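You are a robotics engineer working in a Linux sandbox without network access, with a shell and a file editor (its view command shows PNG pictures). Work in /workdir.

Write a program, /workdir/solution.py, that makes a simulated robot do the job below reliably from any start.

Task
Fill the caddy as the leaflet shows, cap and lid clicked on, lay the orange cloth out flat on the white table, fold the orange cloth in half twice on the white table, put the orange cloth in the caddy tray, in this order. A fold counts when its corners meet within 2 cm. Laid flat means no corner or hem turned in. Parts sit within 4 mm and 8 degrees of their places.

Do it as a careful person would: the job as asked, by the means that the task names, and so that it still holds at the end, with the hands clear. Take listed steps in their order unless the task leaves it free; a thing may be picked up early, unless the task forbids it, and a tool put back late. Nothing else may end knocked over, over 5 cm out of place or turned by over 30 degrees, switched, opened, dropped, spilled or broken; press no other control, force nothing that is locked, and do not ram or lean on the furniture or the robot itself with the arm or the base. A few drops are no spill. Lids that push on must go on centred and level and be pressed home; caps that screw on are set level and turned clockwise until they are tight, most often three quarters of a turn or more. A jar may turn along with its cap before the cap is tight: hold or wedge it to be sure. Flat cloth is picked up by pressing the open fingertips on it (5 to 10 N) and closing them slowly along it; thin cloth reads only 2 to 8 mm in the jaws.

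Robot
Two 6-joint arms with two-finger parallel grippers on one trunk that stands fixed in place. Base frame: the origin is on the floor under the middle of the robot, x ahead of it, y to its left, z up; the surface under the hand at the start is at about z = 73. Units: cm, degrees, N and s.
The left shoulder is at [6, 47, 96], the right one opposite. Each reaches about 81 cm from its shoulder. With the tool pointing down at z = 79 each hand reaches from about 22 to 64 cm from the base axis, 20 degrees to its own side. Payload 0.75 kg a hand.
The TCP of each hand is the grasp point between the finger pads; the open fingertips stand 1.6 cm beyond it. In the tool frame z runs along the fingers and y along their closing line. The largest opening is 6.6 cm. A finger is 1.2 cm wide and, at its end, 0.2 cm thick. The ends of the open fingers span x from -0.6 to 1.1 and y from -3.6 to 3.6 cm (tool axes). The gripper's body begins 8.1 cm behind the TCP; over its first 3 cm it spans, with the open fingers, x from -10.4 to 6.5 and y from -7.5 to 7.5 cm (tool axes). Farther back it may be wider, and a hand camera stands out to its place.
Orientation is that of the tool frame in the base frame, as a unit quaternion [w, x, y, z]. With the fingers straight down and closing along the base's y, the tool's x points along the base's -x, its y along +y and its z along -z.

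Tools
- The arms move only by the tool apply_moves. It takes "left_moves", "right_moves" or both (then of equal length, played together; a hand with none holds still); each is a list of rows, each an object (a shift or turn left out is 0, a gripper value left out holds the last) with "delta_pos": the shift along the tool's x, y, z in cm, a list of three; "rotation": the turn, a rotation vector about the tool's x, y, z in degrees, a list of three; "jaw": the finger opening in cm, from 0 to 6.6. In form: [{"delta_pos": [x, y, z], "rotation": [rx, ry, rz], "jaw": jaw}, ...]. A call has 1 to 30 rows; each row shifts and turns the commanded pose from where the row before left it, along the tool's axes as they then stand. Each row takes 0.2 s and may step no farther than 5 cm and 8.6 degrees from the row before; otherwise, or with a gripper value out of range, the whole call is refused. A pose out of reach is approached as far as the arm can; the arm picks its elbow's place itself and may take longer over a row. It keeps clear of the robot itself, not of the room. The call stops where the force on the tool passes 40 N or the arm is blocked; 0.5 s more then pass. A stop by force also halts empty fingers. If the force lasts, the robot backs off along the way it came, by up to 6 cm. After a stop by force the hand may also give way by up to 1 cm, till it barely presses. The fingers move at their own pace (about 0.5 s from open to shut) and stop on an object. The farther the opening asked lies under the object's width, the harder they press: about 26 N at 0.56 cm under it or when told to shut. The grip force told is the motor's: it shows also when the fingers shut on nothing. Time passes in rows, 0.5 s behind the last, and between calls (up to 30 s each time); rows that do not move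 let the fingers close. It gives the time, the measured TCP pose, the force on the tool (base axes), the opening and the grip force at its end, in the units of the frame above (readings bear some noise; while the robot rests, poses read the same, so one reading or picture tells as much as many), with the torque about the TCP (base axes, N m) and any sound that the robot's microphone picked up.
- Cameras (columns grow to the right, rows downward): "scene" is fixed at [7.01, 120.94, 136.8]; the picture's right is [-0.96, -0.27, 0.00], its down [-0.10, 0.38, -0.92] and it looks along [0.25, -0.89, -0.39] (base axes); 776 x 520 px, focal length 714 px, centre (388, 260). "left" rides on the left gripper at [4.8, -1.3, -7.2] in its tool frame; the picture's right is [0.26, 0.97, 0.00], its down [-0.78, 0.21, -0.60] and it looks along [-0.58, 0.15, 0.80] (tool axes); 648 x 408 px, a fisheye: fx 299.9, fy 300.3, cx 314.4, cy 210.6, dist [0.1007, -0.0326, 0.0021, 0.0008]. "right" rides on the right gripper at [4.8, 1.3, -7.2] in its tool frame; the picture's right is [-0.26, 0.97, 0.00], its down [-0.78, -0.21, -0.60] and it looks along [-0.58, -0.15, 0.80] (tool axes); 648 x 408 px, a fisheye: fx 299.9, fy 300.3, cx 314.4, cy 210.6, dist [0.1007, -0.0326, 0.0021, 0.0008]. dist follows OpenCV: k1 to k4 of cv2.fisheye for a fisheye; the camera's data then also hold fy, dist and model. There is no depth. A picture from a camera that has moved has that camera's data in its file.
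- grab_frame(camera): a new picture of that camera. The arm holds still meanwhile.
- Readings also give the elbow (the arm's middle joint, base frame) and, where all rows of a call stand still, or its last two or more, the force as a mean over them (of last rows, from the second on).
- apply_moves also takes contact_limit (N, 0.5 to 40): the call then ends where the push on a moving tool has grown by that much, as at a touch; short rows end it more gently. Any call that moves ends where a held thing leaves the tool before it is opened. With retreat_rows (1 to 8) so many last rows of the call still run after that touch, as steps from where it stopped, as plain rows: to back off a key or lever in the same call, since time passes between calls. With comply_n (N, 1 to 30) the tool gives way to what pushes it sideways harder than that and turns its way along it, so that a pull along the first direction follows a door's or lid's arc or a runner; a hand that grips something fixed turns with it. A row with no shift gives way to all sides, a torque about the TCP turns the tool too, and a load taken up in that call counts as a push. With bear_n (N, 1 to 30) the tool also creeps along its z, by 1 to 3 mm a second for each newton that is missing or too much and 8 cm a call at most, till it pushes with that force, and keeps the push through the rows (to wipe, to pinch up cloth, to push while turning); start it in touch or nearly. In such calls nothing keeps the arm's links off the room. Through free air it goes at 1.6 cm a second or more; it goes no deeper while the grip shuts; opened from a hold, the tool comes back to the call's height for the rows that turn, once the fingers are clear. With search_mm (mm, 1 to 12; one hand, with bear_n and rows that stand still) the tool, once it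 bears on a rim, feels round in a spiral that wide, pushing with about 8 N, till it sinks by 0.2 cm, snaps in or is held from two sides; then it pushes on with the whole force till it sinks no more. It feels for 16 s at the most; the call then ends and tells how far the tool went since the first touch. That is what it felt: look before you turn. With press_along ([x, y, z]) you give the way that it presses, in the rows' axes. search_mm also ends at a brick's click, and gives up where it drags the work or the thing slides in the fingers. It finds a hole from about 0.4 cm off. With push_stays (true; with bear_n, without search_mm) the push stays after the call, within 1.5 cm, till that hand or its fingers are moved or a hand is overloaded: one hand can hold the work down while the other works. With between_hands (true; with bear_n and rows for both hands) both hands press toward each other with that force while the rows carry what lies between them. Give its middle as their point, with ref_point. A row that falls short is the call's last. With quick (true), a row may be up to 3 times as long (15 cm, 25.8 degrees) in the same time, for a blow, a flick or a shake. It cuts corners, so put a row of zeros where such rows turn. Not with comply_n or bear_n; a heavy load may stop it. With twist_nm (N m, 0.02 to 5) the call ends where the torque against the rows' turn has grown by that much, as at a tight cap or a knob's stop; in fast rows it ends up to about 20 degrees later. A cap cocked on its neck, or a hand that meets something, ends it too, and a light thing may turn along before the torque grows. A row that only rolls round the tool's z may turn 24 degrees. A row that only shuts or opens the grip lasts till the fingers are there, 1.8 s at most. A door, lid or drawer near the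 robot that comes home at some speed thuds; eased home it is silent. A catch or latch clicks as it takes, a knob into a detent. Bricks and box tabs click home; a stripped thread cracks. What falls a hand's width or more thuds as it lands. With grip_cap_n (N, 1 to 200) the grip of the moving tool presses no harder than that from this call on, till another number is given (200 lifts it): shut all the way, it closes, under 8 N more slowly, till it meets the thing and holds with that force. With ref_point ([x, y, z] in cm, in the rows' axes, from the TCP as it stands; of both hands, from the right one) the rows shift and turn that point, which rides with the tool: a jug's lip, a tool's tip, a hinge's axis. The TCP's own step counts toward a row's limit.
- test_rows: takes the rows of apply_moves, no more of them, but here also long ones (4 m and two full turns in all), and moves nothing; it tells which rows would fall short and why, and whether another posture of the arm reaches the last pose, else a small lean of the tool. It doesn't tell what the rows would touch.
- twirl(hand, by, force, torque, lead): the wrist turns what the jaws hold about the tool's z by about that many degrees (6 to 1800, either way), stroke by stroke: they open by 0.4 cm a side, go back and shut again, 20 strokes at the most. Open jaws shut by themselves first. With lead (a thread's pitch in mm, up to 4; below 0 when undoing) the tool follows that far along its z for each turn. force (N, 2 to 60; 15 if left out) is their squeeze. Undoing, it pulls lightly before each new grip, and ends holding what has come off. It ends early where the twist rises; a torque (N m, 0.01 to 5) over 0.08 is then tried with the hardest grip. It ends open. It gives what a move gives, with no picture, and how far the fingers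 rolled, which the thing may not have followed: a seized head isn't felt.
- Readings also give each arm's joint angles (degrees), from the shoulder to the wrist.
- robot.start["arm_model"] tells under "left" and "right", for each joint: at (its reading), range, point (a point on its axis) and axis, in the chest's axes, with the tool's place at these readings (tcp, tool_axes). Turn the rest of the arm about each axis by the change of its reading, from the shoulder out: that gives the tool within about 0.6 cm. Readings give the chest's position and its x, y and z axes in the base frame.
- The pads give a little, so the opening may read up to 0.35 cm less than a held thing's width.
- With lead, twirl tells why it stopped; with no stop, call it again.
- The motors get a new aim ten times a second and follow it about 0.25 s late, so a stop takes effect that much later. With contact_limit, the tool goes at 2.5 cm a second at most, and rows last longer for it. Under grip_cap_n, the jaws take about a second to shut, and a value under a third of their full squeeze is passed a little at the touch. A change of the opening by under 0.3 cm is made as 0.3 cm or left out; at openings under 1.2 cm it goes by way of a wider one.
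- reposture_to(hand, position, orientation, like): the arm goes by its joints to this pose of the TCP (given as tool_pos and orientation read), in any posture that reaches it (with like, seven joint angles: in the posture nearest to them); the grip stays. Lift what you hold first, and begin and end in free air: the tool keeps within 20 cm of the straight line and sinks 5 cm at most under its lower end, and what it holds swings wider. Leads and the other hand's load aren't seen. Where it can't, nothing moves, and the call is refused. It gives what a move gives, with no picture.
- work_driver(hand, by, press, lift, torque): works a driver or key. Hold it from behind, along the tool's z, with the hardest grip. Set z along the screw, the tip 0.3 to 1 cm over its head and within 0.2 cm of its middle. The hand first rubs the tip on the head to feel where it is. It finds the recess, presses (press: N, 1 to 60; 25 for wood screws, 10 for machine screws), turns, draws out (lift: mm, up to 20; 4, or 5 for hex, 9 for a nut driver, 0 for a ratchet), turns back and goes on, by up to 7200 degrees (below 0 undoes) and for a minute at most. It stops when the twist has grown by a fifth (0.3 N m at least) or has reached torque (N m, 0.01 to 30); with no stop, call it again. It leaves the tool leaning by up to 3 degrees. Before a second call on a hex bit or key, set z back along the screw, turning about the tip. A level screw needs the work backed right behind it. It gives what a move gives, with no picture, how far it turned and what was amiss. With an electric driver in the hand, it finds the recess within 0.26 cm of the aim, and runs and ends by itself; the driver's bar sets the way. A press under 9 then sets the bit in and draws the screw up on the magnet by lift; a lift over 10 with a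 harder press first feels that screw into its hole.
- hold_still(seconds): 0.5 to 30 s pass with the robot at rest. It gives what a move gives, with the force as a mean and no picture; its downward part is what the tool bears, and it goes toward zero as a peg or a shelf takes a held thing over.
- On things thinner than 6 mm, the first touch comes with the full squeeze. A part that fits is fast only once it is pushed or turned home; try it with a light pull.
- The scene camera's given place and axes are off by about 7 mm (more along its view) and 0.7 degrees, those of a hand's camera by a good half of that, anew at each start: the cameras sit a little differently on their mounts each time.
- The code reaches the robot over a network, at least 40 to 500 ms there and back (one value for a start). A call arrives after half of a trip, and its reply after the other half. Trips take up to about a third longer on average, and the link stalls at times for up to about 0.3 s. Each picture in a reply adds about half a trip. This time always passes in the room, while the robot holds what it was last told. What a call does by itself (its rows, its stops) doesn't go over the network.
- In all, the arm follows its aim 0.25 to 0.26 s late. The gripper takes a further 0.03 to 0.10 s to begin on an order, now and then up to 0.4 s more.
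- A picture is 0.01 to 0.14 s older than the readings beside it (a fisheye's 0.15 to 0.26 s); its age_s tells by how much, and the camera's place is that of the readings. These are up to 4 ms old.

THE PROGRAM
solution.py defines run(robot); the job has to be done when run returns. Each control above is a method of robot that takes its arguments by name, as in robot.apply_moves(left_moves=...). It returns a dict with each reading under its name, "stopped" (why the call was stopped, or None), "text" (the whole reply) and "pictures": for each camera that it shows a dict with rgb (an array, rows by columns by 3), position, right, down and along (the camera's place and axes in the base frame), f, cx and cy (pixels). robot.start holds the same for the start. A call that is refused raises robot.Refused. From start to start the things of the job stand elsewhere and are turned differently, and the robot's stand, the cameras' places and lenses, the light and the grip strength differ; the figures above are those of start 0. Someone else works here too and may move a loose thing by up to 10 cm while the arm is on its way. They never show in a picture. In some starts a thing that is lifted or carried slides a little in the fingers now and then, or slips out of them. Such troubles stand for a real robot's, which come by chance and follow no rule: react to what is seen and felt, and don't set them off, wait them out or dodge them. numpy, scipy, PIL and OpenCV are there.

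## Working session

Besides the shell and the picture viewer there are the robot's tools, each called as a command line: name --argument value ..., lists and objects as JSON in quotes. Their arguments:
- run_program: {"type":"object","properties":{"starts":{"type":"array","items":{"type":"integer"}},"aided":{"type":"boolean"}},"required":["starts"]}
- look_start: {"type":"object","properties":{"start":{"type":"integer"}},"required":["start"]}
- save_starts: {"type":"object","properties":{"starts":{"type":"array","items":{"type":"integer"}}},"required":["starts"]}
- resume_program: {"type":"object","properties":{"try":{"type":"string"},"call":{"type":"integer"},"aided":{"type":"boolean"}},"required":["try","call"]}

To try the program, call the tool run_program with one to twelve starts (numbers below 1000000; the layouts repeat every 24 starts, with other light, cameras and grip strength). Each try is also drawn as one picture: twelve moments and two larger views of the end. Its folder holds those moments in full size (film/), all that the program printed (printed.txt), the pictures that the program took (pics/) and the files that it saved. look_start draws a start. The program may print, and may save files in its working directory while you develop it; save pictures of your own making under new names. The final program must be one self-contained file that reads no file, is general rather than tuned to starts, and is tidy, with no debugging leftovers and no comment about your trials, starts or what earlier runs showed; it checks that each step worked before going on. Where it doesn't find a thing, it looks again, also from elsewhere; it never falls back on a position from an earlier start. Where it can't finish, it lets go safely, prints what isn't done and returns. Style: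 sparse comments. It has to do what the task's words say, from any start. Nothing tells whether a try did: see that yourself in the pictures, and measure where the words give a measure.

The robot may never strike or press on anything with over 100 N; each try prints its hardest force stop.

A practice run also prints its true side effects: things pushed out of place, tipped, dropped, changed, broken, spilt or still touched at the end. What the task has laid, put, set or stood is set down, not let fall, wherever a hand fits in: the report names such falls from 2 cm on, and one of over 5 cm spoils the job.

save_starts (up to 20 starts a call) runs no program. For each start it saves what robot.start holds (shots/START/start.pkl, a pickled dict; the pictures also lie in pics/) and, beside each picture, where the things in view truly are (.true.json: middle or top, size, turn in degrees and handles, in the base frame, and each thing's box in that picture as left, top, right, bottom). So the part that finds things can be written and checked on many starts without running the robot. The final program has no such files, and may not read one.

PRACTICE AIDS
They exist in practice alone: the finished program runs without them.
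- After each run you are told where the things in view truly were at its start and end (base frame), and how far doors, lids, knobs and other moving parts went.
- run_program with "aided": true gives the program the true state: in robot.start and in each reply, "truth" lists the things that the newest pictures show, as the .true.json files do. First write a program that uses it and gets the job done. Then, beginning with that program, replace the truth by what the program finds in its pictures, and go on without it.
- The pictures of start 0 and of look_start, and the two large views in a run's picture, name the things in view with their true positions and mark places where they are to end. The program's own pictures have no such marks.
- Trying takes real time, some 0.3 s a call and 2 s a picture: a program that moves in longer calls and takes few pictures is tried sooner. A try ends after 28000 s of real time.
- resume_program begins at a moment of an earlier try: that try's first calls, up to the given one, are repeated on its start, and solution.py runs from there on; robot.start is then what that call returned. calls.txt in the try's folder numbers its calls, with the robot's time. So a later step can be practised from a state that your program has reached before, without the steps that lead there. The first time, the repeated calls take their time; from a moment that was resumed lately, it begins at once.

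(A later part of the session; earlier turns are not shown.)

```bash
cd /workdir && cat src/d_arm.py src/e_cell.py
```

```text
# ---------------------------------------------------------------- the arms

def raised(q, by):
    return q + vec(0, 0, by, 0, 0, 0)


def tip_of(q):
    return q[:3] + axes(q) @ PAD


def tip_pose(p, yaw, tilt=(0, 0)):
    return pose(p - attitude(yaw, tilt) @ PAD, yaw, tilt)


def clearance(q, gap, balls):
    """Least distance from the hand at a pose to balls (x, y, z, radius), or to each of several sets of them."""
    x, y, z = np.moveaxis((balls[..., :3] - q[:3]) @ axes(q), -1, 0)
    y, back = np.abs(y), np.clip(PAD[2] - z, 0, 7)

    def box(x0, x1, y0, y1, end):
        return np.linalg.norm([np.maximum(np.maximum(x0 - x, x - x1), 0), np.maximum(np.maximum(y0 - y, y - y1), 0),
                               np.maximum(z - end, 0)], axis=0)

    fingers = box(-0.16 - 0.4 * back, 0.83 + 0.31 * back, gap / 2, gap / 2 + 0.25 + 0.41 * back, PAD[2])
    body = [box(-3.5, 3.5, 0, 7.5, -8), box(-10.4, 0, 0, 3.2, -8), box(-12, 0, 0, 3.2, -9), box(0, 6.5, 0, 3.2, -6.3)]
    return (np.minimum.reduce([fingers, *body]) - balls[..., 3]).min(-1)


def sunk(balls, *depths):
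    """Balls as a hand meets them from several heights."""
    return np.vstack([balls - (0, 0, depth, 0) for depth in depths])


def hand_balls(q):
    balls = np.array([(0, 0, -1, 2.8), (0, 0, -5.5, 4), (0, 5, -10, 3), (0, -5, -10, 3), (-8.8, 0, -11.8, 3.3),
                      (4, 0, -9, 2.8), (0, 0, -12, 4.5), (0, 0, -19, 4.5)])
    return np.column_stack([q[:3] + balls[:, :3] @ axes(q).T, balls[:, 3]])


def parted(poses, room):
    """The poses of both hands, leaned apart about their fingertips as far as is needed to leave room between them."""
    if len(poses) < 2:
        return poses
    a, b = poses.values()
    inward = unit((b - a)[:2])
    for lean in range(0, 32, 2):
        pair = [tip_pose(tip_of(q), q[3], q[4:] + way * lean * inward) for q, way in ((a, 1), (b, -1))]
        if clearance(pair[0], 1, hand_balls(pair[1])) > room:
            break
    return dict(zip(poses, pair))


class Arm:
    """One arm. Poses are true ones: the readings, corrected for the offsets of the joints."""
    PLAY = vec(0.28, 0.8, 0.4, 0.22, 0.17, 0.4)  # degrees by which friction lets each joint trail its command
    SAG = vec(0, -0.4, 0, 0, 0, 0)

    def __init__(self, rig, side):
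        self.rig, self.side, self.sign = rig, side, 1 if side == 'left' else -1
        self.shoulder = vec(*rig.robot.start['arm_model'][side]['point'][1]) + rig.robot.start['chest position']
        self.mount = Mount(side)
        self.offsets, self.sag = np.zeros(6), self.SAG
        self.read(rig.robot.start)
        self.sync()

    def read(self, reply):
        w, x, y, z = reply[self.side + '_orientation']
        self.reading = vec(*reply[self.side + '_tool_pos']), Rotation.from_quat([x, y, z, w]).as_matrix()
        self.gap, self.force = reply[self.side + '_finger_gap'], vec(*reply[self.side + '_force'])

    def sync(self):
        self.command = self.reading

    def bound_drift(self):
        """In free air the command lies no farther from the reading than load and friction can hold the arm."""
        lag = self.joints_to(*self.command)
        excess = self.levers(*self.reading) @ (lag - np.clip(lag, self.SAG - self.PLAY - 0.9, self.SAG + self.PLAY + 0.9))
        self.command = self.command[0] - excess[:3], turn(-excess[3:]) @ self.command[1]
        self.sag = np.clip(np.clip(self.SAG, lag - self.PLAY, lag + self.PLAY), -1.1, 1.1)

    def links(self, p, R):
        """Wrist and elbow from the shoulder, and the axes of the six joints, with the tool at a pose."""
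        wrist = p - HAND * R[:, 2] - self.shoulder
        out, side = unit(wrist[:2]), unit(vec(-wrist[1], wrist[0], 0))
        bent = math.degrees(math.acos(min(1.0, norm(wrist) / (UPPER_ARM + FOREARM))))
        r, z = UPPER_ARM * toward(heading((norm(wrist[:2]), wrist[2])) + bent)
        forearm = unit(wrist - at(r * out, z))
        return wrist, at(r * out, z), np.array([UP, side, side, forearm, unit(np.cross(forearm, R[:, 2])), R[:, 2]])

    def levers(self, p, R):
        """The shift and the turn of the tool for a degree of each joint."""
        wrist, elbow, joints = self.links(p, R)
        arms = p - self.shoulder - np.array([0 * wrist, 0 * wrist, elbow, wrist, wrist, wrist])
        return np.hstack([np.radians(np.cross(joints, arms)), joints]).T

    def true(self, p, R):
        error = self.levers(p, R) @ self.offsets
        return p + error[:3], turn(error[3:]) @ R

    def told(self, q, rounds=3):
        """What the robot reads when the hand is truly at a pose."""
        goal = p, R = q[:3], axes(q)
        for _ in range(rounds):
            error = self.levers(p, R) @ self.offsets
            p, R = goal[0] - error[:3], turn(-error[3:]) @ goal[1]
        return p, R

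    def as_pose(self, p, R):
        yaw, tilt = angles_of(R)
        return pose(p, self.yaw_at(p, yaw), tilt)

    @property
    def now(self):
        return self.as_pose(*self.true(*self.reading))

    @property
    def aim(self):
        return self.as_pose(*self.true(*self.command))

    @property
    def tip(self):
        return tip_of(self.now)

    def azimuth(self, p):
        return heading(p[:2] - self.shoulder[:2])

    def yaw_at(self, p, yaw):
        return self.azimuth(p) + wrap(yaw - self.azimuth(p))

    def spare(self, q):
        """By about how many cm a pose lies within reach and within the wrist's ranges."""
        p, R = self.told(q, 1)
        wrist, _, (_, side, _, forearm, hinge, along) = self.links(p, R)
        bend, roll = (math.degrees(math.acos(np.clip(c, -1, 1))) for c in (forearm @ along, hinge @ side))
        yaw = q[3] - self.azimuth(q)
        spin = yaw + wrap(heading((hinge @ R[:, 1], -hinge @ R[:, 0])) - yaw)
        r, z = norm(wrist[:2]), wrist[2]
        outer = UPPER_ARM + FOREARM - norm(wrist)
        if heading((r, z)) < LOWEST_RISE and r > UPPER_ARM:
            outer = FOREARM - norm(vec(r, z) - UPPER_ARM * toward(LOWEST_RISE))
        return min(outer, norm(wrist) - 16, (bend - 15) / 5, (124 - bend) / 3, (140 - roll) / 8, (172 - abs(spin)) / 5)

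    def eased(self, q, spare=1.0, most=70):
        """The pose, leaned outward about the fingertips as far as is needed to reach it."""
        tip, best = tip_of(q), (self.spare(q), q)
        for lean in np.arange(1.5, min(most, 38 + 3 * (tip[2] - TABLE)) - norm(q[4:]), 1.5):
            if best[0] >= spare:
                break
            leaned = tip_pose(tip, q[3], q[4:] + lean * toward(self.azimuth(tip)))
            best = max(best, (self.spare(leaned), leaned), key=lambda option: option[0])
        return best[1]

    def tip_at(self, p, yaw=None, tilt=(0, 0)):
        return self.eased(tip_pose(p, self.azimuth(p) if yaw is None else self.yaw_at(p, yaw), tilt))

    def viewing(self, target, height, yaw, tilt=(0, 0)):
        """A pose that shows the target just short of the gap between the fingers, the camera so far above it."""
        R = attitude(yaw, tilt)
        ray = R @ self.mount.R @ vec(0, -0.25, 1)
        return pose(target + ray * height / ray[2] - R @ self.mount.p, yaw, tilt)

    def rows(self, poses, jaw=None):
        rows = []
        for q in poses:
            (p0, R0), (p, R) = self.command, self.told(q)
            shift, spin = capped((p - p0) @ R0, 4.98), capped(turn_of(R0.T @ R), 8.55)
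            row = {'delta_pos': shift.tolist(), 'rotation': spin.tolist()}
            rows.append(row if jaw is None else dict(row, jaw=float(jaw)))
            self.command = p0 + R0 @ shift, R0 @ turn(spin)
        return rows

    def go(self, *way, **options):
        return self.rig.go({self: way}, **options)

    def fly(self, *way, **options):
        """A long move through free air; by the joints if the wrist cannot follow the straight way."""
        stopped = self.go(*way, step=4.8, rest=1, **options)
        if stopped == 'out of reach':
            p, R = self.told(raised(way[-1], max(0, TABLE + 22 - way[-1][2])))
            try:
                self.read(self.rig.robot.reposture_to(hand=self.side, position=p.tolist(), like=[0, 20, 0, 80, 0, 80, 0],
                                                      orientation=np.roll(Rotation.from_matrix(R).as_quat(), 1).tolist()))
            except self.rig.robot.Refused:
                return stopped
            self.sync()
            stopped = self.go(way[-1], rest=1, **options)
        self.bound_drift()
        return stopped

    def joints_to(self, p, R):
        return np.linalg.solve(self.levers(*self.reading), np.r_[p - self.reading[0], turn_of(R @ self.reading[1].T)])

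    def led(self, q):
        """The way to a near pose, each joint given the lead that its friction and its load take up."""
        wanted = self.joints_to(*self.told(q))
        lead = self.levers(*self.reading) @ (self.sag + self.PLAY * np.clip(wanted / 0.1, -1, 1))
        return [self.as_pose(end[:3] + lead[:3], turn(lead[3:]) @ axes(end)) for end in (self.now, q)]

    def learn_sag(self, before):
        moved, lag = -self.joints_to(*before), self.joints_to(*self.command)
        sag = self.sag + np.where(np.abs(moved) > 0.3, 0.6, 0) * (lag - self.PLAY * np.sign(moved) - self.sag)
        self.sag = np.clip(np.clip(sag, lag - self.PLAY, lag + self.PLAY), -1.1, 1.1)

    def creep(self, q, step=0.4, free=True):
        return self.rig.creep({self: q}, step, free)

    def settle(self, q, within, tries=3):
        for _ in range(tries):
            self.creep(q, max(0.3, norm(q[:3] - self.now[:3]) / 4))
            miss = tip_of(q) - self.tip
            if norm(miss[:2]) < within and abs(miss[2]) < 0.25:
                return

    def note_settle(self, *a):
        pass

    def jaw(self, opening, **options):
        return self.go(self.aim, jaw=opening, **options)

    def press(self, force, rest, **options):
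        return self.rig.press({self: [{}] * rest}, force, **options)

    def unload(self):
        """Ends a push: the stop at a touch makes the robot take the measured pose as its command."""
        self.rig.play({self: [{'delta_pos': (-0.3 * UP @ self.command[1]).tolist()}] * 8}, contact_limit=0.5)
        self.sync()

    def look(self):
        return self.placed(View(self.rig.robot.grab_frame(camera=self.side)['pictures'][self.side]))

    def placed(self, view):
        if self.mount.share < 0.85 and self.gap > 6:
            self.mount.measure(view, self.gap)
        view.arm, view.reading, view.whole = self, self.reading, view.clear
        view.clear = view.clear & ~self.mount.fingers(view, self.gap)
        return self.reckon(view)

    def reckon(self, view, error=np.zeros(6)):
        """Sets a view's pose by the readings that it was taken at."""
        p, R = self.true(*view.reading)
        R = turn(error[3:]) @ R
        view.R, view.p = R @ self.mount.R, p + error[:3] + R @ self.mount.p
        return view

    def error_in(self, view):
        """By how much the readings miss a view that was placed by the caddy."""
        R = view.R @ self.mount.R.T
        return np.r_[view.p - R @ self.mount.p - view.reading[0], turn_of(R @ view.reading[1].T)]


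def in_steps(paths, cm, degrees):
    fine = {arm: path[:1] for arm, path in paths.items()}
    for goals in list(zip(*paths.values()))[1:]:
        spans = [goal - fine[arm][-1] for arm, goal in zip(paths, goals)]
        n = max(1, *(math.ceil(max(norm(s[:3]) / cm, norm(s[3:]) / degrees)) for s in spans))
        for arm, span in zip(paths, spans):
            fine[arm] += [fine[arm][-1] + span * k / n for k in range(1, n + 1)]
    return fine


class Rig:
    def __init__(self, robot):
        self.robot = robot
        self.left, self.right = Arm(self, 'left'), Arm(self, 'right')
        self.arms = (self.left, self.right)
        self.heard, self.clicked = '', False

    def go(self, ways, step=4.0, jaw=None, rest=0, **options):
        """Moves hands through equally many poses, in time with each other. Gives why it stopped, or None."""
        paths = in_steps({arm: [arm.aim, *way] for arm, way in ways.items()}, step, 7.0)
        steps = [parted(dict(zip(paths, poses)), 0) for poses in list(zip(*paths.values()))[1:]]
        paths = in_steps({arm: [arm.aim] + [arm.eased(poses[arm], 0.5) for poses in steps] for arm in ways}, 4.9, 8.2)
        jaws = jaw if isinstance(jaw, dict) else dict.fromkeys(ways, jaw)
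        return self.play({arm: arm.rows(path[1:] + [path[-1]] * rest, jaws[arm]) for arm, path in paths.items()}, **options)

    def press(self, rows, force, **options):
        """Plays rows while the hands bear down with a force."""
        along = unit(sum(-axes(arm.aim)[2] for arm in rows))
        stopped = self.play(rows, bear_n=force, press_along=along.tolist(), **options)
        for arm in () if stopped else rows:
            p, R = arm.command
            arm.command = p + R @ along * ((arm.reading[0] - p) @ R @ along + 0.2 + force / 15), R
        return stopped

    def creep(self, goals, step, free=True):
        """A short, slow and exact move. free: nothing is touched on the way."""
        before = {arm: arm.reading for arm in goals}
        stopped = self.go({arm: arm.led(q) for arm, q in goals.items()}, step=step)
        for arm, q in goals.items():
            if free and not stopped:
                arm.learn_sag(before[arm])
            arm.note_settle(tip_of(q) - arm.tip)
        return stopped

    def play(self, rows, **options):
        self.heard = ''
        for k in range(0, max(map(len, rows.values())), 30):
            reply = self.robot.apply_moves(**{arm.side + '_moves': r[k:k + 30] for arm, r in rows.items()}, **options)
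            self.heard += reply['text']
            self.clicked |= any(word in str(reply.get('heard')) for word in ('snap', 'click'))
            stopped = reply['stopped'] or ('out of reach' if 'out of reach' in reply['text'] else None)
            for arm in self.arms:
                arm.read(reply)
                if arm in rows and stopped:
                    arm.sync()
            if stopped:
                return stopped
        return None


# ---------------------------------------------------------------- the work place

BENCH = (16.5, 83.0)  # front edge and top of the robot's own stand


class Cell(Rig):
    """The arms, and the caddy by which their readings are corrected."""

    def __init__(self, robot):
        super().__init__(robot)
        self.caddy, self.parts, self.fixtures = None, make_parts(), []
        self.views = [arm.placed(View(robot.start['pictures'][arm.side])) for arm in self.arms]

    def home(self, arm):
        return pose(arm.shoulder + vec(25, -3 * arm.sign, 4), 0)

    def park(self, *arms):
        ways = {arm: [raised(arm.aim, max(0, 92 - arm.aim[2])), self.home(arm)]
                for arm in arms if norm(arm.aim - self.home(arm)) > 3}
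        if ways:
            self.go(ways, step=4.8)

    def look_from(self, arm, q, jaw=6.6):
        """A picture from high up, with the other arm out of the way."""
        self.park(*[other for other in self.arms if other is not arm and abs(other.now[1] - q[1]) < 45])
        arm.fly(raised(arm.aim, max(0, 92 - arm.aim[2])), arm.eased(q), jaw=jaw)
        return arm.look()

    def facing(self, arm, p, target):
        """A pose at p that has the target in the open part of the picture."""
        yaw = arm.azimuth(p) + np.clip(wrap(heading(target - p) - arm.azimuth(p)), -150, 150)
        lean = math.degrees(math.atan2(norm((target - p)[:2]) + 4.8, p[2] + 7.2 - target[2])) - 20
        return pose(p, yaw, np.clip(lean, -15, 45) * toward(yaw))

    def adjust(self, views):
        """Fits the caddy's place and the offsets of all joints to views that were each placed by the caddy."""
        caddy, rows = self.caddy, views[0].grey.shape[0]
        usual = [np.linalg.inv(arm.levers(arm.shoulder + vec(42, 0, -8), attitude(0))) for arm in self.arms]

        def place(x):
            caddy.origin, caddy.R = at(x, TABLE), turn([0, 0, x[2]])
            errors = x[3:].reshape(-1, 6)
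            for arm, to_joints, error in zip(self.arms, usual, errors):
                arm.offsets = to_joints @ error
            for view, error in zip(views, errors[2:]):
                view.arm.reckon(view, error)

        def edges(x):
            place(x)
            kept, signs = zip(*map(caddy.edges_seen, views))

            def image(x):
                place(x)
                return np.concatenate([view.pixels(caddy.world(caddy.pairs[keep])) + (0, k * rows)
                                       for k, (view, keep) in enumerate(zip(views, kept))])

            return np.concatenate(signs), image

        x = np.r_[caddy.origin[:2], caddy.yaw, np.zeros(12), np.ravel([view.arm.error_in(view) for view in views])]
        prior = np.r_[x[:3], 0 * x[3:]], np.r_[9, 9, 20, ([0.2] * 3 + [2] * 3) * 2, ([0.1] * 3 + [0.15] * 3) * len(views)]
        x, share, _ = fit_edges(np.vstack([view.grey for view in views]), edges, x, prior, (3, 5, 4, 3, 2, 2), 5)
        place(x)
        self.fit_note = share, x
        return share > 0.7 and np.abs(x[15:]).max() < 0.6

    def sight(self, view, used):
        """Adds a view to those that the calibration rests on, if it shows the caddy."""
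        caddy = self.caddy or Caddy.guess(view)
        share, count = caddy.locate(view.arm.reckon(view), 1.5 if used and view.arm is self.left else 3, 3.5, 8)
        if share > 0.65 and count > 80:
            self.caddy = caddy
            used.append(view)
            return self.adjust(used)
        return False

    def calibrate(self):
        for y in (-25, -40, -12):
            self.caddy, used = None, []
            if y != -25 or not self.sight(self.views[1], used):
                self.views.append(self.look_from(self.right, pose(vec(32, y, 108), 0)))
                if not self.sight(self.views[-1], used):
                    continue
            middle, good = self.caddy.world([2, 0, 0]), []
            for arm, p in ((self.right, middle + vec(-17, -11, 31)), (self.right, middle + vec(-8, 0, 21)),
                           (self.right, middle + vec(-17, 19, 29)), (self.left, vec(30, max(middle[1] + 22, -8), 102))):
                self.views.append(self.look_from(arm, self.facing(arm, p, middle)))
                good.append(self.sight(self.views[-1], used))
            if good[-1] and len(used) > 3:
                for view in self.views:
                    view.arm.reckon(view)
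                return
        raise Trouble('the cameras could not be set by the caddy')

    def set_caddy(self, caddy):
        self.caddy = caddy
        for part in self.parts:
            if part.placed:
                part.base = caddy.place_of(part, part.seat)

    def find_caddy(self, arm, hold=None):
        """Looks for the caddy from high up, wherever it stands now."""
        middle = self.caddy.world([2, 0, 0])
        for offset in ((-15, 0, 31), (-15, 12, 33), (-15, -12, 33)):
            view = self.look_from(arm, self.facing(arm, middle + offset, middle), None if hold else 6.6)
            if hold:
                hold.part.hide(view, *hold.world())
            seen = Caddy.guess(view).seen_in(view, 3, 2.5, 8)
            if seen and seen.share > 0.55:
                return self.set_caddy(Caddy(seen.origin, seen.yaw))
        raise Trouble('the caddy was not found')

    def free_table(self, views):
        """Front, back, right and left bound of the bare table beside the caddy. What lies beyond is kept clear of."""
        right = self.caddy.world([(x, Caddy.HALF, 0) for x in (-Caddy.HALF, Caddy.END)])[:, 1].max()
        xs, ys = np.arange(19, 80, 0.25), np.arange(right + 2, 45, 0.5)
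        grid = np.dstack([*np.meshgrid(xs, ys, indexing='ij'), np.full((len(xs), len(ys)), TABLE)])
        steps, green, printed = [], False, False
        for view in views:
            px = view.pixels(grid)
            hue, saturation, value = np.moveaxis(sample(view.hsv, px, cv2.INTER_NEAREST), -1, 0)
            seen = ndimage.binary_erosion(view.sees(px), iterations=3, border_value=1)
            plain = seen & ~ndimage.binary_dilation(saturation > 0.3, iterations=6)
            shade = np.log(sample(view.rgb, px) + 10)
            steps.append(np.where(plain, np.abs(np.roll(shade, 2, 0) - np.roll(shade, -2, 0)).max(-1), np.nan))
            green = green | seen & (np.abs(hue - 75) < 30) & (saturation > 0.3)
            printed = printed | plain & (value < 0.7 * ndimage.maximum_filter(value, (7, 1)))
        step = np.ma.median(np.ma.masked_invalid(np.hstack(steps)[3:80]), 1).filled(0)
        lines = (step == ndimage.maximum_filter1d(step, 9)) & (step >= 0.5 * (step.max() + np.median(step)))
        self.room_note = step
        front = xs[3:80][lines].max() + 1.2
        back = grid[printed & (grid[..., 0] > front + 36), 0].min(initial=80) - 3
        labels, _ = ndimage.label(ndimage.binary_opening(green, iterations=2) & (grid[..., 0] < back) & (grid[..., 0] > front))
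        large = (labels > 0) & (np.bincount(labels.ravel())[labels] > 200) & (grid[..., 1] > right + 20)
        left = grid[large, 1].min(initial=45)
        self.fixtures += [(back + 1 + z / 2, y, TABLE + z, 1) for y in np.arange(right - 20, 40, 2) for z in range(0, 27, 2)]
        self.fixtures += [(x, left + 2 + z / 2, TABLE + z, 2) for x in np.arange(front + 12, back, 2) for z in range(0, 8, 2)]
        return front, back, right, left

    def obstacles(self, but=None):
        """What a hand may run into, as balls."""
        caddy, edge = self.caddy, Caddy.HALF - 0.2
        balls = [(BENCH[0] - 2, y, BENCH[1] - 2, 4.5) for y in range(-60, 60, 2)]
        balls += [(*caddy.world([*p, 1.7]), 0.5) for u in np.linspace(-edge, edge, 20) for e in (-edge, edge)
                  for p in ((u, e), (e, u))]
        balls += [(*caddy.world([x + r * math.cos(a), y + r * math.sin(a), top - 0.4]), 0.4)
                  for x, y, _, r, top in Caddy.SOCKETS.values() for a in np.arange(0, 6.2, 0.5)]
        balls += [ball for part in self.parts if part is not but and part.base is not None for ball in part.balls()]
        return np.array(balls + self.fixtures)
```

```bash
cd /workdir && cat src/g_cloth.py
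```

```text
# ---------------------------------------------------------------- taking hold of the cloth

Stance = collections.namedtuple('Stance', 'cost q shut skew pitch opening')


class Grip:
    """A hand's hold near a corner of the cloth. along leads from the corner along an edge, inward away from that edge.

    skew is how far the fingers' closing line is turned for the sake of reach, spin how far the cloth is turned once lifted.
    """

    def __init__(self, arm, sheet, corner, along, inward, spin=0.0, layers=1):
        self.arm, self.sheet, self.corner, self.along, self.inward = arm, sheet, corner, along, inward
        self.spin, self.layers, self.stance, self.facing = spin, layers, None, -45 * arm.sign

    def follow(self, sheet, within):
        seen = sheet.corner_near(self.corner, within)
        self.sheet, self.corner = sheet, seen.p if seen else self.corner

    def stances(self, balls, front, attempt):
        """Poses on the table that are within reach and clear of the balls, near the one chosen before if there is one."""
        arm, stances = self.arm, []
        balls = sunk(balls[np.linalg.norm(balls[:, :2] - self.corner, axis=1) < 28], 0, 4)
        spare, room = (0.4, 0.5) if self.stance else (1.0, 0.9)
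        for skew in self.SKEWS:
            closing = self.closing() + skew
            middle, opening, misfit = self.place(toward(closing), attempt)
            if misfit > 7 or middle[0] - opening / 2 * abs(toward(closing)[0]) < front + 0.3:
                continue
            for yaw in (arm.yaw_at(middle, closing + s) for s in (-90, 90)):
                twist = abs(self.hanging_yaw(yaw, skew) - self.facing)
                if twist > 150 or self.stance and abs(yaw - self.stance.q[3]) > 35:
                    continue
                for pitch in range(-36, 37, 4):
                    q, shut = (tip_pose(at(middle + shift * toward(closing), TABLE), yaw, pitch * toward(yaw) + roll * toward(closing))
                               for shift, roll in ((0, self.roll(opening, attempt)),
                                                   (self.pull(opening), self.roll(0, attempt) + self.DEFLECTION)))
                    if (all(arm.spare(raised(p, -1)) > spare for p in (q, shut))
                            and min(clearance(q, opening, balls), clearance(shut, 0, balls)) > room):
                        stances.append(Stance(misfit + 0.025 * abs(pitch) + 0.02 * abs(skew) + 0.006 * twist,
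                                              q, shut, skew, pitch, opening))
        return stances

    def hanging_yaw(self, yaw, skew):
        return yaw + self.spin

    def line(self):
        return toward(self.closing() + self.stance.skew)

    def rolled(self, q, by, shift=0.0):
        return tip_pose(tip_of(q) + at(shift * self.line(), 0), q[3], q[4:] + by * self.line())

    def roll(self, gap, attempt):
        return 0.0

    def pull(self, opening):
        return 0.0

    def pinned(self):
        return None

    def shutting(self, shares, attempt):
        """Rows that narrow the opening to shares of what it is."""
        arm, q = self.arm, self.arm.aim
        actual = (arm.now[4:] - self.stance.pitch * toward(self.stance.q[3])) @ self.line()
        poses = [self.rolled(q, self.roll(arm.gap * s, attempt) + self.DEFLECTION * (1 - s) - actual, self.pull(arm.gap) * (1 - s))
                 for s in shares]
        return [dict(row, jaw=float(arm.gap * s)) for row, s in zip(arm.rows(poses), shares)]


class Pinch(Grip):
    """Both fingertips stand on the cloth, at least a margin inside its outline, and gather its top layer."""
    SKEWS, FORCE, PARTING, DEFLECTION = range(-90, 90, 15), 8, 4.5, 0

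    def __init__(self, *args, margin=0.7, **more):
        super().__init__(*args, **more)
        self.margin = margin

    def closing(self):
        return heading(self.along)

    def place(self, line, attempt):
        opening = 4.0 + 0.5 * attempt
        middles = self.corner + np.moveaxis(np.mgrid[-9:9.1:0.25, -9:9.1:0.25], 0, -1).reshape(-1, 2)
        inside = np.min([self.sheet.depth(middles + s * (opening / 2 + 0.1) * line + t * across(line))
                         for s in (-1, 1) for t in (-0.5, 0.5)], axis=0)
        costs = np.linalg.norm(middles - self.corner - self.along, axis=1) + 5 * np.maximum(self.margin + 0.2 * attempt - inside, 0)
        return middles[costs.argmin()], opening, costs.min() - 1.5 * (self.margin - 0.7)


class Hem(Grip):
    """One finger pins the cloth while the other, on the table, pushes its edge up between them."""
    SKEWS, FORCE, PARTING, DEFLECTION, THICK, MARGIN = range(-40, 41, 10), 14, 1.7, 2, 0.11, 1.0

    def __init__(self, *args, inset=1.7, depth=2.3, **more):
        super().__init__(*args, **more)
        self.wanted, self.inset, self.depth, self.level, self.pin = (inset, depth), inset, depth, 0.0, None

    def closing(self):
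        return heading(self.inward)

    def hanging_yaw(self, yaw, skew):
        return yaw - skew + self.spin

    def roll(self, gap, attempt):
        """The lean that keeps the outer finger on the table while the inner one stands on the cloth."""
        return min(7.0, math.degrees(self.THICK * self.layers / max(gap, 1.6))) + (0, -1.5, 2)[attempt]

    def pull(self, opening):
        """How far the hand moves inward as it shuts. More than keeps the inner finger still takes the lower layers too."""
        return opening * (0.72 if self.layers > 1 else 0.5)

    def to_edge(self, pin, line):
        steps = np.arange(0, 6, 0.05)
        inside = np.max([self.sheet.depth(pin - steps[:, None] * line + t * across(line)) for t in (-0.6, 0, 0.6)], 0)
        return steps[np.argmax(np.r_[inside[:-1] < 0, True])]

    def place(self, line, attempt):
        inset, depth = self.wanted
        pins = self.corner + depth * self.inward + np.arange(inset, inset + 5, 0.2)[:, None] * self.along
        k = int(np.argmax(self.sheet.depth(pins) > 1.0))
        opening = self.to_edge(pins[k], line) + self.MARGIN
        return pins[k] - opening / 2 * line, opening, 2 + 0.2 * k if 2.4 < opening < 6.3 else math.inf

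    def pinned(self):
        """Notes which point of the cloth the inner finger stands on. Gives the shift that the hand needs, if any."""
        arm, line, opening = self.arm, self.line(), self.stance.opening
        self.level = 0.6 * (arm.tip[2] - TABLE - 0.1 * self.layers)
        self.follow(Sheet(*self.sheet.groups, [arm.look()], level=arm.tip[2]), 1.5)
        self.pin = arm.tip[:2] + opening / 2 * line
        self.depth, self.inset = (self.pin - self.corner) @ self.inward, (self.pin - self.corner) @ self.along
        margin, aside = opening - self.to_edge(self.pin, line), max(self.wanted[0] - self.inset, 0)
        self.margin_note = margin
        if abs(margin - self.MARGIN) > 0.75 or aside > 0.7:
            return capped((margin - self.MARGIN) * line + aside * self.along, 1.5)

    def bearing(self, over):
        """The turn and the pitch on the way over. They keep the wrist in range and the target in view."""
        outward, share = self.arm.sign * self.stance.q[3] > 0, min(1, 1.5 * over)
        turned = -18 if outward else np.interp(over, (0.85, 0.98), (-18, 0))
        pitch = self.stance.pitch + share * ((-15 if outward else 6) - self.stance.pitch)
        return share * (turned * self.arm.sign - self.stance.skew), pitch

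    def combing(self):
        """Rows that let a hem go after it was turned over, and comb it down with the finger behind it."""
        q = self.arm.aim
        upright = (q[4:] @ toward(q[3])) * toward(q[3])
        way = (0, 0, 1), (0.2, 0, 1.8), (0.7, 0, 3), (1.3, 0, 4.2), (2, 0, 4.2), (2.7, 0, 4.2), (3.4, 0, 4.2), (3.8, 1, 4.2), (3.8, 4, 4.2)
        poses = [tip_pose(tip_of(q) + at(ahead * (self.inward - 0.2 * self.along), up), q[3], q[4:] + min(1, k / 4) * (upright - q[4:]))
                 for k, (ahead, up, _) in enumerate(way)]
        return [dict(row, jaw=float(gap)) for row, (_, _, gap) in zip(self.arm.rows(poses), way)]

    def pose(self, p, z, lean, turned=0.0, pitch=None):
        """The hand over a point, leaned inward and turned from the way it took hold, and pitched as the reach asks."""
        yaw, line = self.stance.q[3] + turned, toward(self.closing() + self.stance.skew + turned)
        wanted = self.stance.pitch if pitch is None else pitch
        poses = [tip_pose(at(p, TABLE + self.level + z), yaw, lean * line + pitch * toward(yaw))
                 for pitch in sorted(range(-40, 41, 2), key=lambda pitch: abs(pitch - wanted))]
        return next((q for q in poses if self.arm.spare(q) > 0.7), max(poses, key=self.arm.spare))


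class Wipe(Grip):
    """One finger pins the cloth some way inward of a point while the other, opening just above it, strokes over that point."""
    SKEWS, FORCE, DEFLECTION = range(-30, 31, 15), 8, 0

    def __init__(self, arm, point, inward):
        super().__init__(arm, None, point, None, inward)

    def closing(self):
        return heading(self.inward)

    def place(self, line, attempt):
        return self.corner + 1.2 * line, 6.2, 0

    def stances(self, balls, front, attempt):
        self.facing = self.arm.aim[3]
        return super().stances(balls, front - 4, attempt)

    def roll(self, gap, attempt):
        return -4.0

    def pull(self, opening):
        return opening / 2 - 0.3

    def opening(self):
        actual = (self.arm.now[4:] - self.stance.pitch * toward(self.stance.q[3])) @ self.line()
        gaps = np.r_[np.linspace(0.6, self.stance.opening, 9), self.stance.opening]
        poses = [self.rolled(self.arm.aim, self.roll(gap, 0) - actual, -self.pull(gap)) for gap in gaps]
        return [dict(row, jaw=float(gap)) for row, gap in zip(self.arm.rows(poses), gaps)]


class Handling:
    def __init__(self, cell):
        self.cell, self.left, self.right = cell, cell.left, cell.right
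        self.middle, self.front = vec(46, cell.caddy.origin[1] + 26), None

    def survey(self):
        """The cloth's outline from high up, with both hands clear of it."""
        for attempt in range(4):
            target = at(np.clip(self.middle, (36, -14), (50, 14)), TABLE)
            self.cell.go({arm: [raised(arm.aim, max(0, 82 - arm.aim[2])), arm.viewing(target, 48, -85 * arm.sign, (0, -7 * arm.sign))]
                          for arm in self.cell.arms}, step=4.8, jaw=6.6, rest=1)
            self.views = [[self.right.look()]]
            sheet = Sheet(*self.views)
            if not sheet.whole or self.front is None:
                self.views.insert(0, [self.left.look()])
                sheet = Sheet(*self.views)
            if self.front is None:
                self.front, _, self.right_end, self.left_end = self.cell.free_table(sum(self.views, self.cell.views))
            if sheet.found and (sheet.whole or attempt):
                self.middle = sheet.middle
                return sheet
            self.middle = sheet.middle if sheet.found else vec(40, (-14, 14, 0, 0)[attempt])
        raise Trouble('the cloth was not found')

    def plan(self, grips, held=(), attempt=0):
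        """Chooses the grips' stances so that the hands also keep clear of each other. Tells whether there are any."""
        balls, options = np.vstack([self.cell.obstacles()] + [hand_balls(grip.arm.now) for grip in held]), []
        for grip in grips:
            options.append(grip.stances(balls, self.front, attempt))
            if not options[-1]:
                return False
        costs = sum(np.ix_(*[[stance.cost for stance in stances] for stances in options]))
        if len(grips) > 1:
            opened = np.array([sunk(hand_balls(stance.q), -3, 0, 3) for stance in options[1]])
            shut = np.array([hand_balls(stance.shut) for stance in options[1]])
            room = np.array([np.minimum(clearance(stance.q, stance.opening, opened), clearance(stance.shut, 0, shut))
                             for stance in options[0]])
            costs = costs + np.where(room > 0.5, 0.5 * np.maximum(2 - room, 0), math.inf)
        if costs.min() == math.inf:
            return False
        for grip, stances, k in zip(grips, options, np.unravel_index(costs.argmin(), costs.shape)):
            grip.stance = stances[k]
        return True

    def hover(self, grips):
        ways = {}
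        for grip in grips:
            over = grip.arm.eased(raised(grip.stance.q, 7))
            ways[grip.arm] = [grip.arm.eased(raised(over, np.clip(grip.arm.aim[2] - over[2], 0, 9))), over]
        self.cell.go(ways, step=4.8, jaw=4.5, rest=1)

    def close(self, grips, attempt):
        """Stands the open fingertips down, presses and shuts them slowly, with all hands at once."""
        cell = self.cell
        poses = {grip.arm: grip.stance.q for grip in grips}
        cell.go({arm: [raised(q, 3.2)] for arm, q in poses.items()}, jaw={grip.arm: grip.stance.opening for grip in grips})
        cell.creep({arm: raised(q, 0.9) for arm, q in poses.items()}, 0.7, False)
        for grip in grips:
            for tries_left in (2, 1, 0):
                grip.arm.press(grip.FORCE + attempt, rest=4)
                shift = grip.pinned()
                if shift is None or not tries_left:
                    break
                self.note_step('repin', shift, grip.margin_note)
                q = tip_pose(grip.arm.tip + at(shift, 0), grip.stance.q[3], grip.stance.q[4:])
                grip.arm.creep(raised(grip.arm.now, 1.2), 0.7, False)
                grip.arm.creep(raised(q, 1.2), 0.7, False)
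                grip.arm.creep(raised(q, 0.2), 0.5, False)
        for _ in range(3):
            shares = np.r_[np.linspace(1, 0, int(max(arm.gap for arm in poses) / 0.45) + 2)[1:], 0, 0]
            stopped = cell.press({grip.arm: grip.shutting(shares, attempt) for grip in grips},
                                 float(np.mean([grip.FORCE for grip in grips])) + attempt)
            if stopped in (None, 'out of reach'):
                break
        if stopped:
            cell.play({arm: [{'jaw': 0.0}] * 3 for arm in poses})

    def wipe(self, arm, point, inward):
        grip = Wipe(arm, point, inward)
        if self.plan([grip]):
            start = grip.stance.shut
            arm.go(arm.eased(raised(start, np.clip(arm.aim[2] - start[2], 4, 16))), raised(start, 3.5), step=4.8, jaw=0.6)
            arm.creep(raised(start, 1), 0.7, False)
            arm.press(grip.FORCE, rest=5)
            self.note_step('wipe0', point.round(1), grip.stance.skew, grip.stance.pitch)
            self.cell.press({arm: grip.opening()}, grip.FORCE)
            arm.go(raised(arm.aim, 2), raised(arm.aim, 5), step=2)
        else:
            self.note_step('no wipe')

    def groom(self, arm, corner, inward, layers, rounds):
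        """Strokes the top layer out toward a corner till it lies smooth. Gives how far in it is still creased."""
        self.cell.park(*[other for other in self.cell.arms if other is not arm])
        for k in range(rounds + 1):
            arm.go(raised(arm.aim, max(0, TABLE + 6 - arm.tip[2])),
                   arm.eased(arm.viewing(at(corner + 3 * inward, TABLE), 21, -45 * arm.sign)), step=4.8, jaw=6.6, rest=1)
            sheet = Sheet([arm.look()], level=TABLE + 0.1 + 0.12 * layers)
            if not sheet.found:
                return SIDE
            seen = sheet.corner_near(corner, 2.5)
            corner = seen.p if seen and abs(seen.angle - 90) < 20 else corner
            creased = sheet.creased(corner, inward)
            self.note_step('landed %s %d' % (arm.side[0], k), corner.round(1), bool(seen), 'creased', creased)
            if k == rounds or creased < (1.4 if k else 0.6):
                return creased
            way = toward(heading(inward) + (0, 20, -20)[k])
            for back in np.arange(math.ceil(max(0, 1.414 * creased - 3.3) / 3.3), -1, -1) * 3.3:
                self.wipe(arm, corner + back * way, way)

    def take(self, grips):
        """Looks closely and takes hold; a hand that misses tries again. Tells whether all hands hold the cloth."""
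        held, empty = [], grips
        for attempt in range(3):
            self.hover(empty)
            for grip in empty:
                grip.follow(Sheet(*self.views, [grip.arm.look()], level=TABLE + 0.15 * grip.layers), 3.0)
            if not all(grip.sheet.found for grip in empty) or not self.plan(empty, held, attempt):
                self.note_step('no plan')
                break
            self.close(empty, attempt)
            for grip in empty:
                self.note_grasp(grip, attempt)
            held = [grip for grip in grips if 0.07 < grip.arm.gap < 1.6]
            empty = [grip for grip in grips if grip not in held]
            if not empty:
                return True
            self.cell.go({grip.arm: [raised(grip.arm.aim, 2)] for grip in empty}, jaw=2.0)
        self.let_go(held, vec(0, 0))
        return False

    def holding(self, grips):
        return all(grip.arm.gap > 0.07 for grip in grips)

    def let_go(self, grips, away):
        """Opens a little and draws the fingers back along themselves, then up."""
        if grips:
            self.cell.play({grip.arm: [{'jaw': float(j), 'delta_pos': [0, 0, -0.002]} for j in np.linspace(1, grip.PARTING, 3)]
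                            for grip in grips})
            self.cell.go({grip.arm: [raised(grip.arm.aim + np.r_[at(out * away, 0) - back * axes(grip.arm.aim)[:, 2], 0, 0, 0], up)
                                     for back, out, up in ((1, 0.9, 0), (2.5, 1.5, 0.5), (2.5, 1.5, 4.5))] for grip in grips}, step=1.5)

    def note_grasp(self, *a):
        pass

    def note_step(self, *a):
        pass


# ---------------------------------------------------------------- laying it out

class Spreading(Handling):
    def __init__(self, cell):
        super().__init__(cell)
        self.doubtful, self.hems_only, self.chance = None, False, np.random.default_rng(1)

    def centre_for(self, width):
        """Where along the table a cloth of some width is within both hands' reach and clear of other things."""
        low, high = self.right_end + width / 2 + (6.5 if width < 31 else 9), self.left_end - width / 2 - 4
        return float(np.clip(1, low, high)) if low < high else (low + high) / 2

    def pairs(self, sheet, daring, stuck=False):
        """Grips for both hands to lift the cloth by, the likeliest first."""
        options, share = [], sheet.area / SIDE ** 2
        for a, b in itertools.permutations(sheet.corners, 2):
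            length, line, edge = norm(b.p - a.p), unit(b.p - a.p), sheet.between(a, b)
            stray = np.abs((edge - a.p) @ across(line)).max()
            if share > 0.4 and 16 < length < SIDE + 2.5 and stray < 2.5 and len(edge) * sheet.STEP < 1.3 * length:
                doubtful = self.doubtful is not None and max(abs(c.p[0] - self.doubtful) for c in (a, b)) < 6
                score = (2 + (0.15 if share > 0.62 else 0.04) * min(length - 26, 0) + 0.4 * (a.trueness + b.trueness)
                         - 0.1 * stray - (0.35 if share > 0.62 else 1) * doubtful)
                ends = [(a, line, across(line)), (b, -line, across(line))]
            elif length > 11 and a.index < b.index:
                score = length / 40 + sum(0.2 * np.clip((130 - c.angle) / 40, 0, 1) - 0.06 * min(c.blunt, 2) for c in (a, b))
                ends = [(c, c.sides[0], across(c.sides[0])) if c.runs[0] > c.runs[1] else (c, c.sides[1], -across(c.sides[1]))
                        for c in (a, b)]
            else:
                continue
            options.append((score + 0.15 * abs(line[1]) + daring * self.chance.normal(), ends))

        def grip(arm, hems, spin, corner, *ways):
            if hems and (self.hems_only or share > 0.62 and corner.trueness > 0.3):
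                return Hem(arm, sheet, corner.p, *ways, spin)
            return Pinch(arm, sheet, corner.p, *ways, spin, margin=3.0 if stuck and corner.angle > 70 else 0.7)

        for _, ends in sorted(options, key=lambda option: -option[0])[:8]:
            ends.sort(key=lambda end: -end[0].p[1])
            for (a, b), hems in itertools.product((ends, ends[::-1]), (True, False) if self.hems_only or share > 0.62 else [False]):
                spin = wrap(90 - heading(a[0].p - b[0].p))
                if abs(spin) < 105:
                    yield [grip(arm, hems, spin, *end) for arm, end in zip(self.cell.arms, (a, b))]

    def abreast(self, grips, span, x, z):
        """Poses of both hands that hold the cloth across the table, leaned apart as far as they need to be."""
        y = self.centre_for(span + 3.5)
        return parted({g.arm: g.arm.tip_at(vec(x, y + g.arm.sign * span / 2, TABLE + z), g.hanging_yaw(g.stance.q[3], g.stance.skew))
                       for g in grips}, 2)

    def carry(self, grips, span, way, step=3.0):
        poses = [self.abreast(grips, span, self.front + x, z) for x, z in way]
        return self.cell.go({grip.arm: [p[grip.arm] for p in poses] for grip in grips}, step) is None and self.holding(grips)

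    def lift(self, grips, span):
        """Raises both hands and turns them about their middle till they are abreast."""
        goals, start = self.abreast(grips, span, self.front + 7, 30), (self.left.tip + self.right.tip) / 2
        shift, ways = sum(map(tip_of, goals.values())) / 2 - start, {}
        for grip in grips:
            q, ways[grip.arm] = grip.arm.aim, []
            for share, z in ((0, 8), (0.25, 18), (0.5, 24), (0.75, 28)):
                R = turn([0, 0, share * grip.spin])
                tip = at(start + share * shift + R @ (grip.arm.tip - start), grip.arm.tip[2] + z)
                ways[grip.arm].append(tip_pose(tip, q[3] + share * grip.spin, R[:2, :2] @ q[4:]))
            ways[grip.arm].append(goals[grip.arm])
        self.cell.go(ways)

    def spread(self, grips):
        """Lifts the cloth, draws it taut, and trails it over the table's edge, which wipes it smooth."""
        span = norm((self.left.tip - self.right.tip)[:2]) - 0.5
        self.lift(grips, span)
        while span < 35 and self.holding(grips):
            wanted = span + 2.2
            self.carry(grips, wanted, [(7, 30)])
            span = min(wanted, norm(self.left.tip - self.right.tip) + 0.5)
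            if wanted - span > 0.7:
                span -= 1.1
                break
        self.note_step('taut', span)
        end = np.interp(span, (28, 32), (SIDE - 0.6, 22))
        if self.holding(grips) and self.carry(grips, span, [(-4, 30), (-4, 30), (-4, 30), (-4, 13)], 2.5):
            self.note_step('hang')
            self.carry(grips, span, [(8, 10), (end - 8, 5.5), (end - 2.5, 2), (end, 0.8)])
            self.note_step('laid')
        else:
            self.carry(grips, span, [(4, 28), (end - 4, 1)])
        self.doubtful, self.middle = self.front + end, vec(self.front + 16, self.centre_for(span + 3.5))
        self.let_go(grips, vec(1, 0))

    def shake_out(self, sheet):
        """Lifts the cloth by one corner and trails it across the middle of the table."""
        corners = sorted(sheet.corners, key=lambda c: c.angle + 15 * self.chance.normal())
        grips = [(Hem if self.hems_only else Pinch)(arm, sheet, c.p, c.sides[0], across(c.sides[0]))
                 for c in corners for arm in sorted(self.cell.arms, key=lambda arm: -arm.sign * c.p[1])]
        grip = next((grip for grip in grips if self.plan([grip])), None)
        if grip is None:
            return False
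        arm, y = grip.arm, self.centre_for(36)
        self.cell.park(*[other for other in self.cell.arms if other is not arm])
        if not self.take([grip]):
            return False
        way = [arm.tip_at(vec(self.front + x, y + arm.sign * side, TABLE + z))
               for x, side, z in ((17, -8, 38), (17, -6, 31), (15, 7, 17), (14, 14, 4), (14, 15, 0.6))]
        arm.go(raised(arm.aim, 8), raised(arm.aim, 22), *way)
        self.let_go([grip], vec(0, arm.sign))
        self.doubtful, self.middle = None, vec(self.front + 15, y)
        return True

    def is_flat(self, sheet, slack=0.0):
        corners, stray = sheet.quad()
        if stray > 1.1 + slack or sheet.area < (0.94 - 0.04 * slack) * SIDE ** 2:
            return False
        sides, diagonals = (np.linalg.norm(corners - np.roll(corners, k, 0), axis=1) for k in (1, 2))
        return sides.min() > SIDE - 1.1 - slack and diagonals.min() > 1.414 * SIDE - 1.5 - slack and corners[:, 0].min() > self.front

    def tidied(self, sheet):
        """A cloth that lies nearly flat, with its corners stroked out."""
        if sheet.quad()[1] > 3 or sheet.area < 0.88 * SIDE ** 2:
            return sheet
        near_right, near_left, far_right, far_left = box_of(sheet)
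        for arm, corner in ((self.left, far_left), (self.left, near_left), (self.right, near_right), (self.right, far_right)):
            self.groom(arm, corner, unit(sheet.middle - corner), 1, 2)
        return self.survey()

    def lay_flat(self, ready):
        """Lifts and lays the cloth till it lies flat and ready(sheet) gives something, which is returned."""
        areas = []
        for lift in range(16):
            sheet = self.tidied(self.survey())
            areas.append(sheet.area / SIDE ** 2)
            result = self.is_flat(sheet, min(0.7, 0.2 * sum(area > 0.9 for area in areas[:-1]))) and ready(sheet)
            if result:
                return result
            stuck = len(areas) > 2 and 0.42 < min(areas[-3:]) and max(areas[-3:]) < 0.56
            grips = next((pair for pair in self.pairs(sheet, 0.03 * lift, stuck) if self.plan(pair)), None)
            if grips and self.take(grips):
                self.spread(grips)
                areas, self.hems_only = [] if stuck else areas, False
            elif not grips and self.shake_out(sheet):
                self.hems_only = False
            else:
                self.hems_only = not self.hems_only
        raise Trouble('the cloth would not lie flat')
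```

```bash
cd /workdir && cat src/h_fold.py
```

```text
# ---------------------------------------------------------------- folding it and putting it away

class Folding(Spreading):
    LEAN, PEEL, BEYOND, INSET = 25, 1.1, 0.2, 2.8

    def far_hems(self, sheet, corners, layers):
        """The far hems and the near corners, if both hands can take hold. Close together, they stand back to back."""
        near_right, near_left, far_right, far_left = corners
        inward = unit(near_left + near_right - far_left - far_right)
        hems = [Hem(arm, sheet, corner, arm.sign * across(inward), inward, layers=layers, inset=self.INSET)
                for arm, corner in zip(self.cell.arms, (far_left, far_right))]
        for hem in hems if layers > 1 else ():
            hem.facing = 90 * hem.arm.sign
        return inward[0] < -0.97 and self.plan(hems) and (hems, [near_left, near_right])

    def turn_over(self, hems, targets):
        """Takes hems and carries them over, till their corners lie on the targets."""
        if not self.take(hems):
            return False
        out = -hems[0].inward * max(0.5, max(self.front + 1.8, 28) - min(target[0] for target in targets))
        starts, targets = [hem.pin + out for hem in hems], [target + out for target in targets]

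        def poses(over, height, droop=0.0):
            goals = {}
            for hem, start, target in zip(hems, starts, targets):
                p = start + over * (target + hem.inset * hem.along + (self.BEYOND - hem.depth) * hem.inward - start)
                z = max(height * (SIDE / 2 - hem.depth), 1.0 + 0.2 * hem.layers) + droop
                goals[hem.arm] = hem.pose(p, z, -min(8 + 7 * over, 5 * (p[0] - 27)), *hem.bearing(over))
            return parted(goals, 0.7)

        def through(*way):
            way = [poses(*point, 0.8) for point in way]
            self.cell.go({hem.arm: [goals[hem.arm] for goals in way] for hem in hems}, step=2.2, rest=1)

        rise = (0, 0.16), (0.1, 0.42), (0.27, 0.75), (0.5, self.PEEL), (0.68, 0.98)
        for way in (rise, [(0.85, 0.64)]):
            through(*way)
            sheets = [Sheet([hem.arm.look()], level=TABLE + hem.level + 0.15 * hem.layers) for hem in hems]
            if not self.holding(hems) or any(sheet.found and sheet.depth(start) > 0 for sheet, start in zip(sheets, starts)):
                self.note_step('LEFT BEHIND')
                through(*rise[::-1], (-0.03, 0))
                self.let_go(hems, -hems[0].inward)
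                return False
            for k, sheet in enumerate(sheets):
                seen = sheet.corner_near(targets[k], 4)
                self.note_step('land %s target %s seen %s' % (hems[k].arm.side[0], targets[k].round(1), seen and (seen.p.round(1), round(seen.angle))))
                targets[k] = seen.p if seen and abs(seen.angle - 90) < 20 else targets[k]
        self.cell.creep(poses(0.98, 0.36), 1.2)
        self.cell.creep(poses(1, 0.27), 0.6)
        self.note_step('over', [tip_of(q).round(1) for q in poses(1, 0.27).values()])
        for share in (0.8, 1):
            self.cell.go({arm: [raised(arm.aim, share * min(0, tip_of(q)[2] - arm.tip[2]))] for arm, q in poses(1, 0).items()}, step=0.6)
        self.note_step('down', [tip_of(q).round(1) for q in poses(1, 0).values()])
        self.cell.play({hem.arm: hem.combing() for hem in hems})
        self.note_step('released')
        self.middle = np.mean(targets, 0) - SIDE / 4 * hems[0].inward
        creased = [self.groom(hem.arm, target, unit(hem.along - hem.inward), 2 * hem.layers, 3 if hem.layers == 1 or hem.arm is self.left else 1)
                   for hem, target in zip(hems, targets)]
        return max(creased[:3 - hems[0].layers]) < 1.6

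    def slide(self, start, yaw, goal, by):
        """Stands the open fingertips on the folded cloth and slides it to a point, turning it by an angle."""
        arm = self.left

        def on_way(share, z):
            turned = yaw + share * (by / 0.8 + np.clip(by, -7, 7))  # the cloth gives and slips a little as it turns
            return tip_pose(at(start + min(1, 1.6 * share) * (goal - start), z), turned, 12 * toward(turned))

        self.cell.park(self.right)
        arm.go(on_way(0, 90), on_way(0, TABLE + 4), step=4.8, jaw=6.6)
        arm.creep(on_way(0, TABLE + 1.3), 0.9)
        arm.press(12, rest=4)
        self.note_step('slide0', arm.tip.round(1), arm.now[3:].round(1))
        z, steps = tip_of(arm.aim)[2], int(max(norm(goal - start) / 0.7, abs(by) / 5)) + 2
        self.cell.press({arm: arm.rows([on_way(min(1, k / steps), z) for k in range(1, steps + 2)])}, 12)
        self.cell.press({arm: arm.rows([arm.aim + np.r_[s * (goal - arm.tip[:2]), 0, 0, 0, 0] for s in (0.4, 0.8, 1.1, 1.1)])}, 12)
        self.note_step('slide1', arm.tip.round(1), arm.now[3:].round(1))
        arm.go(raised(arm.aim, 2), raised(arm.aim, 7), step=1.5)
        self.middle = goal

    def first_fold(self, sheet):
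        placed = abs(sheet.middle[1] - self.centre_for(SIDE)) < 4 and sheet.middle[0] < self.front + 20
        return placed and self.far_hems(sheet, in_order(sheet.quad()[0]), 1)

    def second_fold(self, sheet):
        """Slides the folded cloth round till it points away from the robot, and folds it again. Gives its outline."""
        goal = vec(min(self.front + 0.5, 27.5) + SIDE / 2, max(0, self.right_end + 13))
        for _ in range(7):
            if not self.folded(sheet, SIDE):
                break
            near_right, near_left, far_right, _ = corners = box_of(sheet)
            length = max(near_left - near_right, far_right - near_right, key=norm)
            by = -((heading(length) + 45) % 180 - 45)
            fold = abs(by) < 10 and norm(sheet.middle - goal) < 2.5 and self.far_hems(sheet, corners, 2)
            if fold:
                self.turn_over(*fold)
            else:
                self.slide(sheet.middle, -80 - by, goal, by)
            sheet = self.survey()
        return sheet

    def folded(self, sheet, length):
        """Whether the outline is that of an evenly folded cloth."""
        a, b, c, _ = box_of(sheet)
        short, long = sorted((norm(b - a), norm(c - a)))
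        self.note_step('box %.2f x %.2f fill %.3f' % (long, short, sheet.area / short / long))
        return -2.2 < long - length < 1.8 and -2 < short - SIDE / 2 < 1.5 and sheet.area > 0.82 * short * long

    def stow(self, sheet):
        """Takes the cloth by its last fold and trails it over the tray's wall."""
        loose, _, corner, other = box_of(sheet)
        inward, arm = unit(loose - corner), self.right
        self.cell.park(self.left)
        self.cell.find_caddy(arm)
        caddy = self.cell.caddy
        turned = wrap(caddy.yaw + 90 - heading(inward))
        hem = Hem(arm, sheet, corner, unit(other - corner), inward, turned, 4, inset=norm(other - corner) / 2, depth=3.0)
        if not self.plan([hem]) or not self.take([hem]):
            return False
        x, start = hem.inset - norm(other - corner) / 2, arm.tip[:2]
        arm.go(*[hem.pose(start - out * inward + side * across(inward), z, 8, share * turned)
                 for out, side, z, share in ((1, 0, 3, 0), (2, 0, 8, 0), (1, 1, 12, 0.5), (1, 5, 10, 1))], step=2)
        self.note_step('stow up')
        end = max(-7, 7 - norm(loose - corner) + hem.depth)
        for ahead, z in ((min(20, caddy.local(arm.tip)[1] - 4), 7), (9, 6.5), (1, 5.5), (end + 1.5, 3.5)):
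            if not self.holding([hem]):
                self.middle = arm.tip[:2] + (0, 5)
                return False
            arm.go(hem.pose(caddy.world([x, ahead, 0]), z, self.LEAN, turned, 14), step=2.2)
            self.note_step('trail')
        arm.creep(hem.pose(caddy.world([x, end, 0]), 2.4, self.LEAN, turned, 14), 0.8)
        self.note_step('stow down', caddy.local(arm.tip))
        self.let_go([hem], -toward(caddy.yaw + 90) / 2)
        self.middle = caddy.origin[:2]
        return True

    def finish(self):
        for _ in range(4):
            hems, targets = self.lay_flat(self.first_fold)
            self.note_step('FLAT')
            neat = self.turn_over(hems, targets)
            self.doubtful = self.middle[0] - SIDE / 4
            sheet = self.survey()
            self.note_step('FOLD1', neat)
            if not self.folded(sheet, SIDE):
                continue
            sheet, self.doubtful = self.second_fold(sheet), None
            self.note_step('FOLD2')
            for _ in range(3):
                if not self.folded(sheet, SIDE / 2):
                    break
                if self.stow(sheet):
                    return
                sheet = self.survey()
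        raise Trouble('the cloth would not fold evenly')
```

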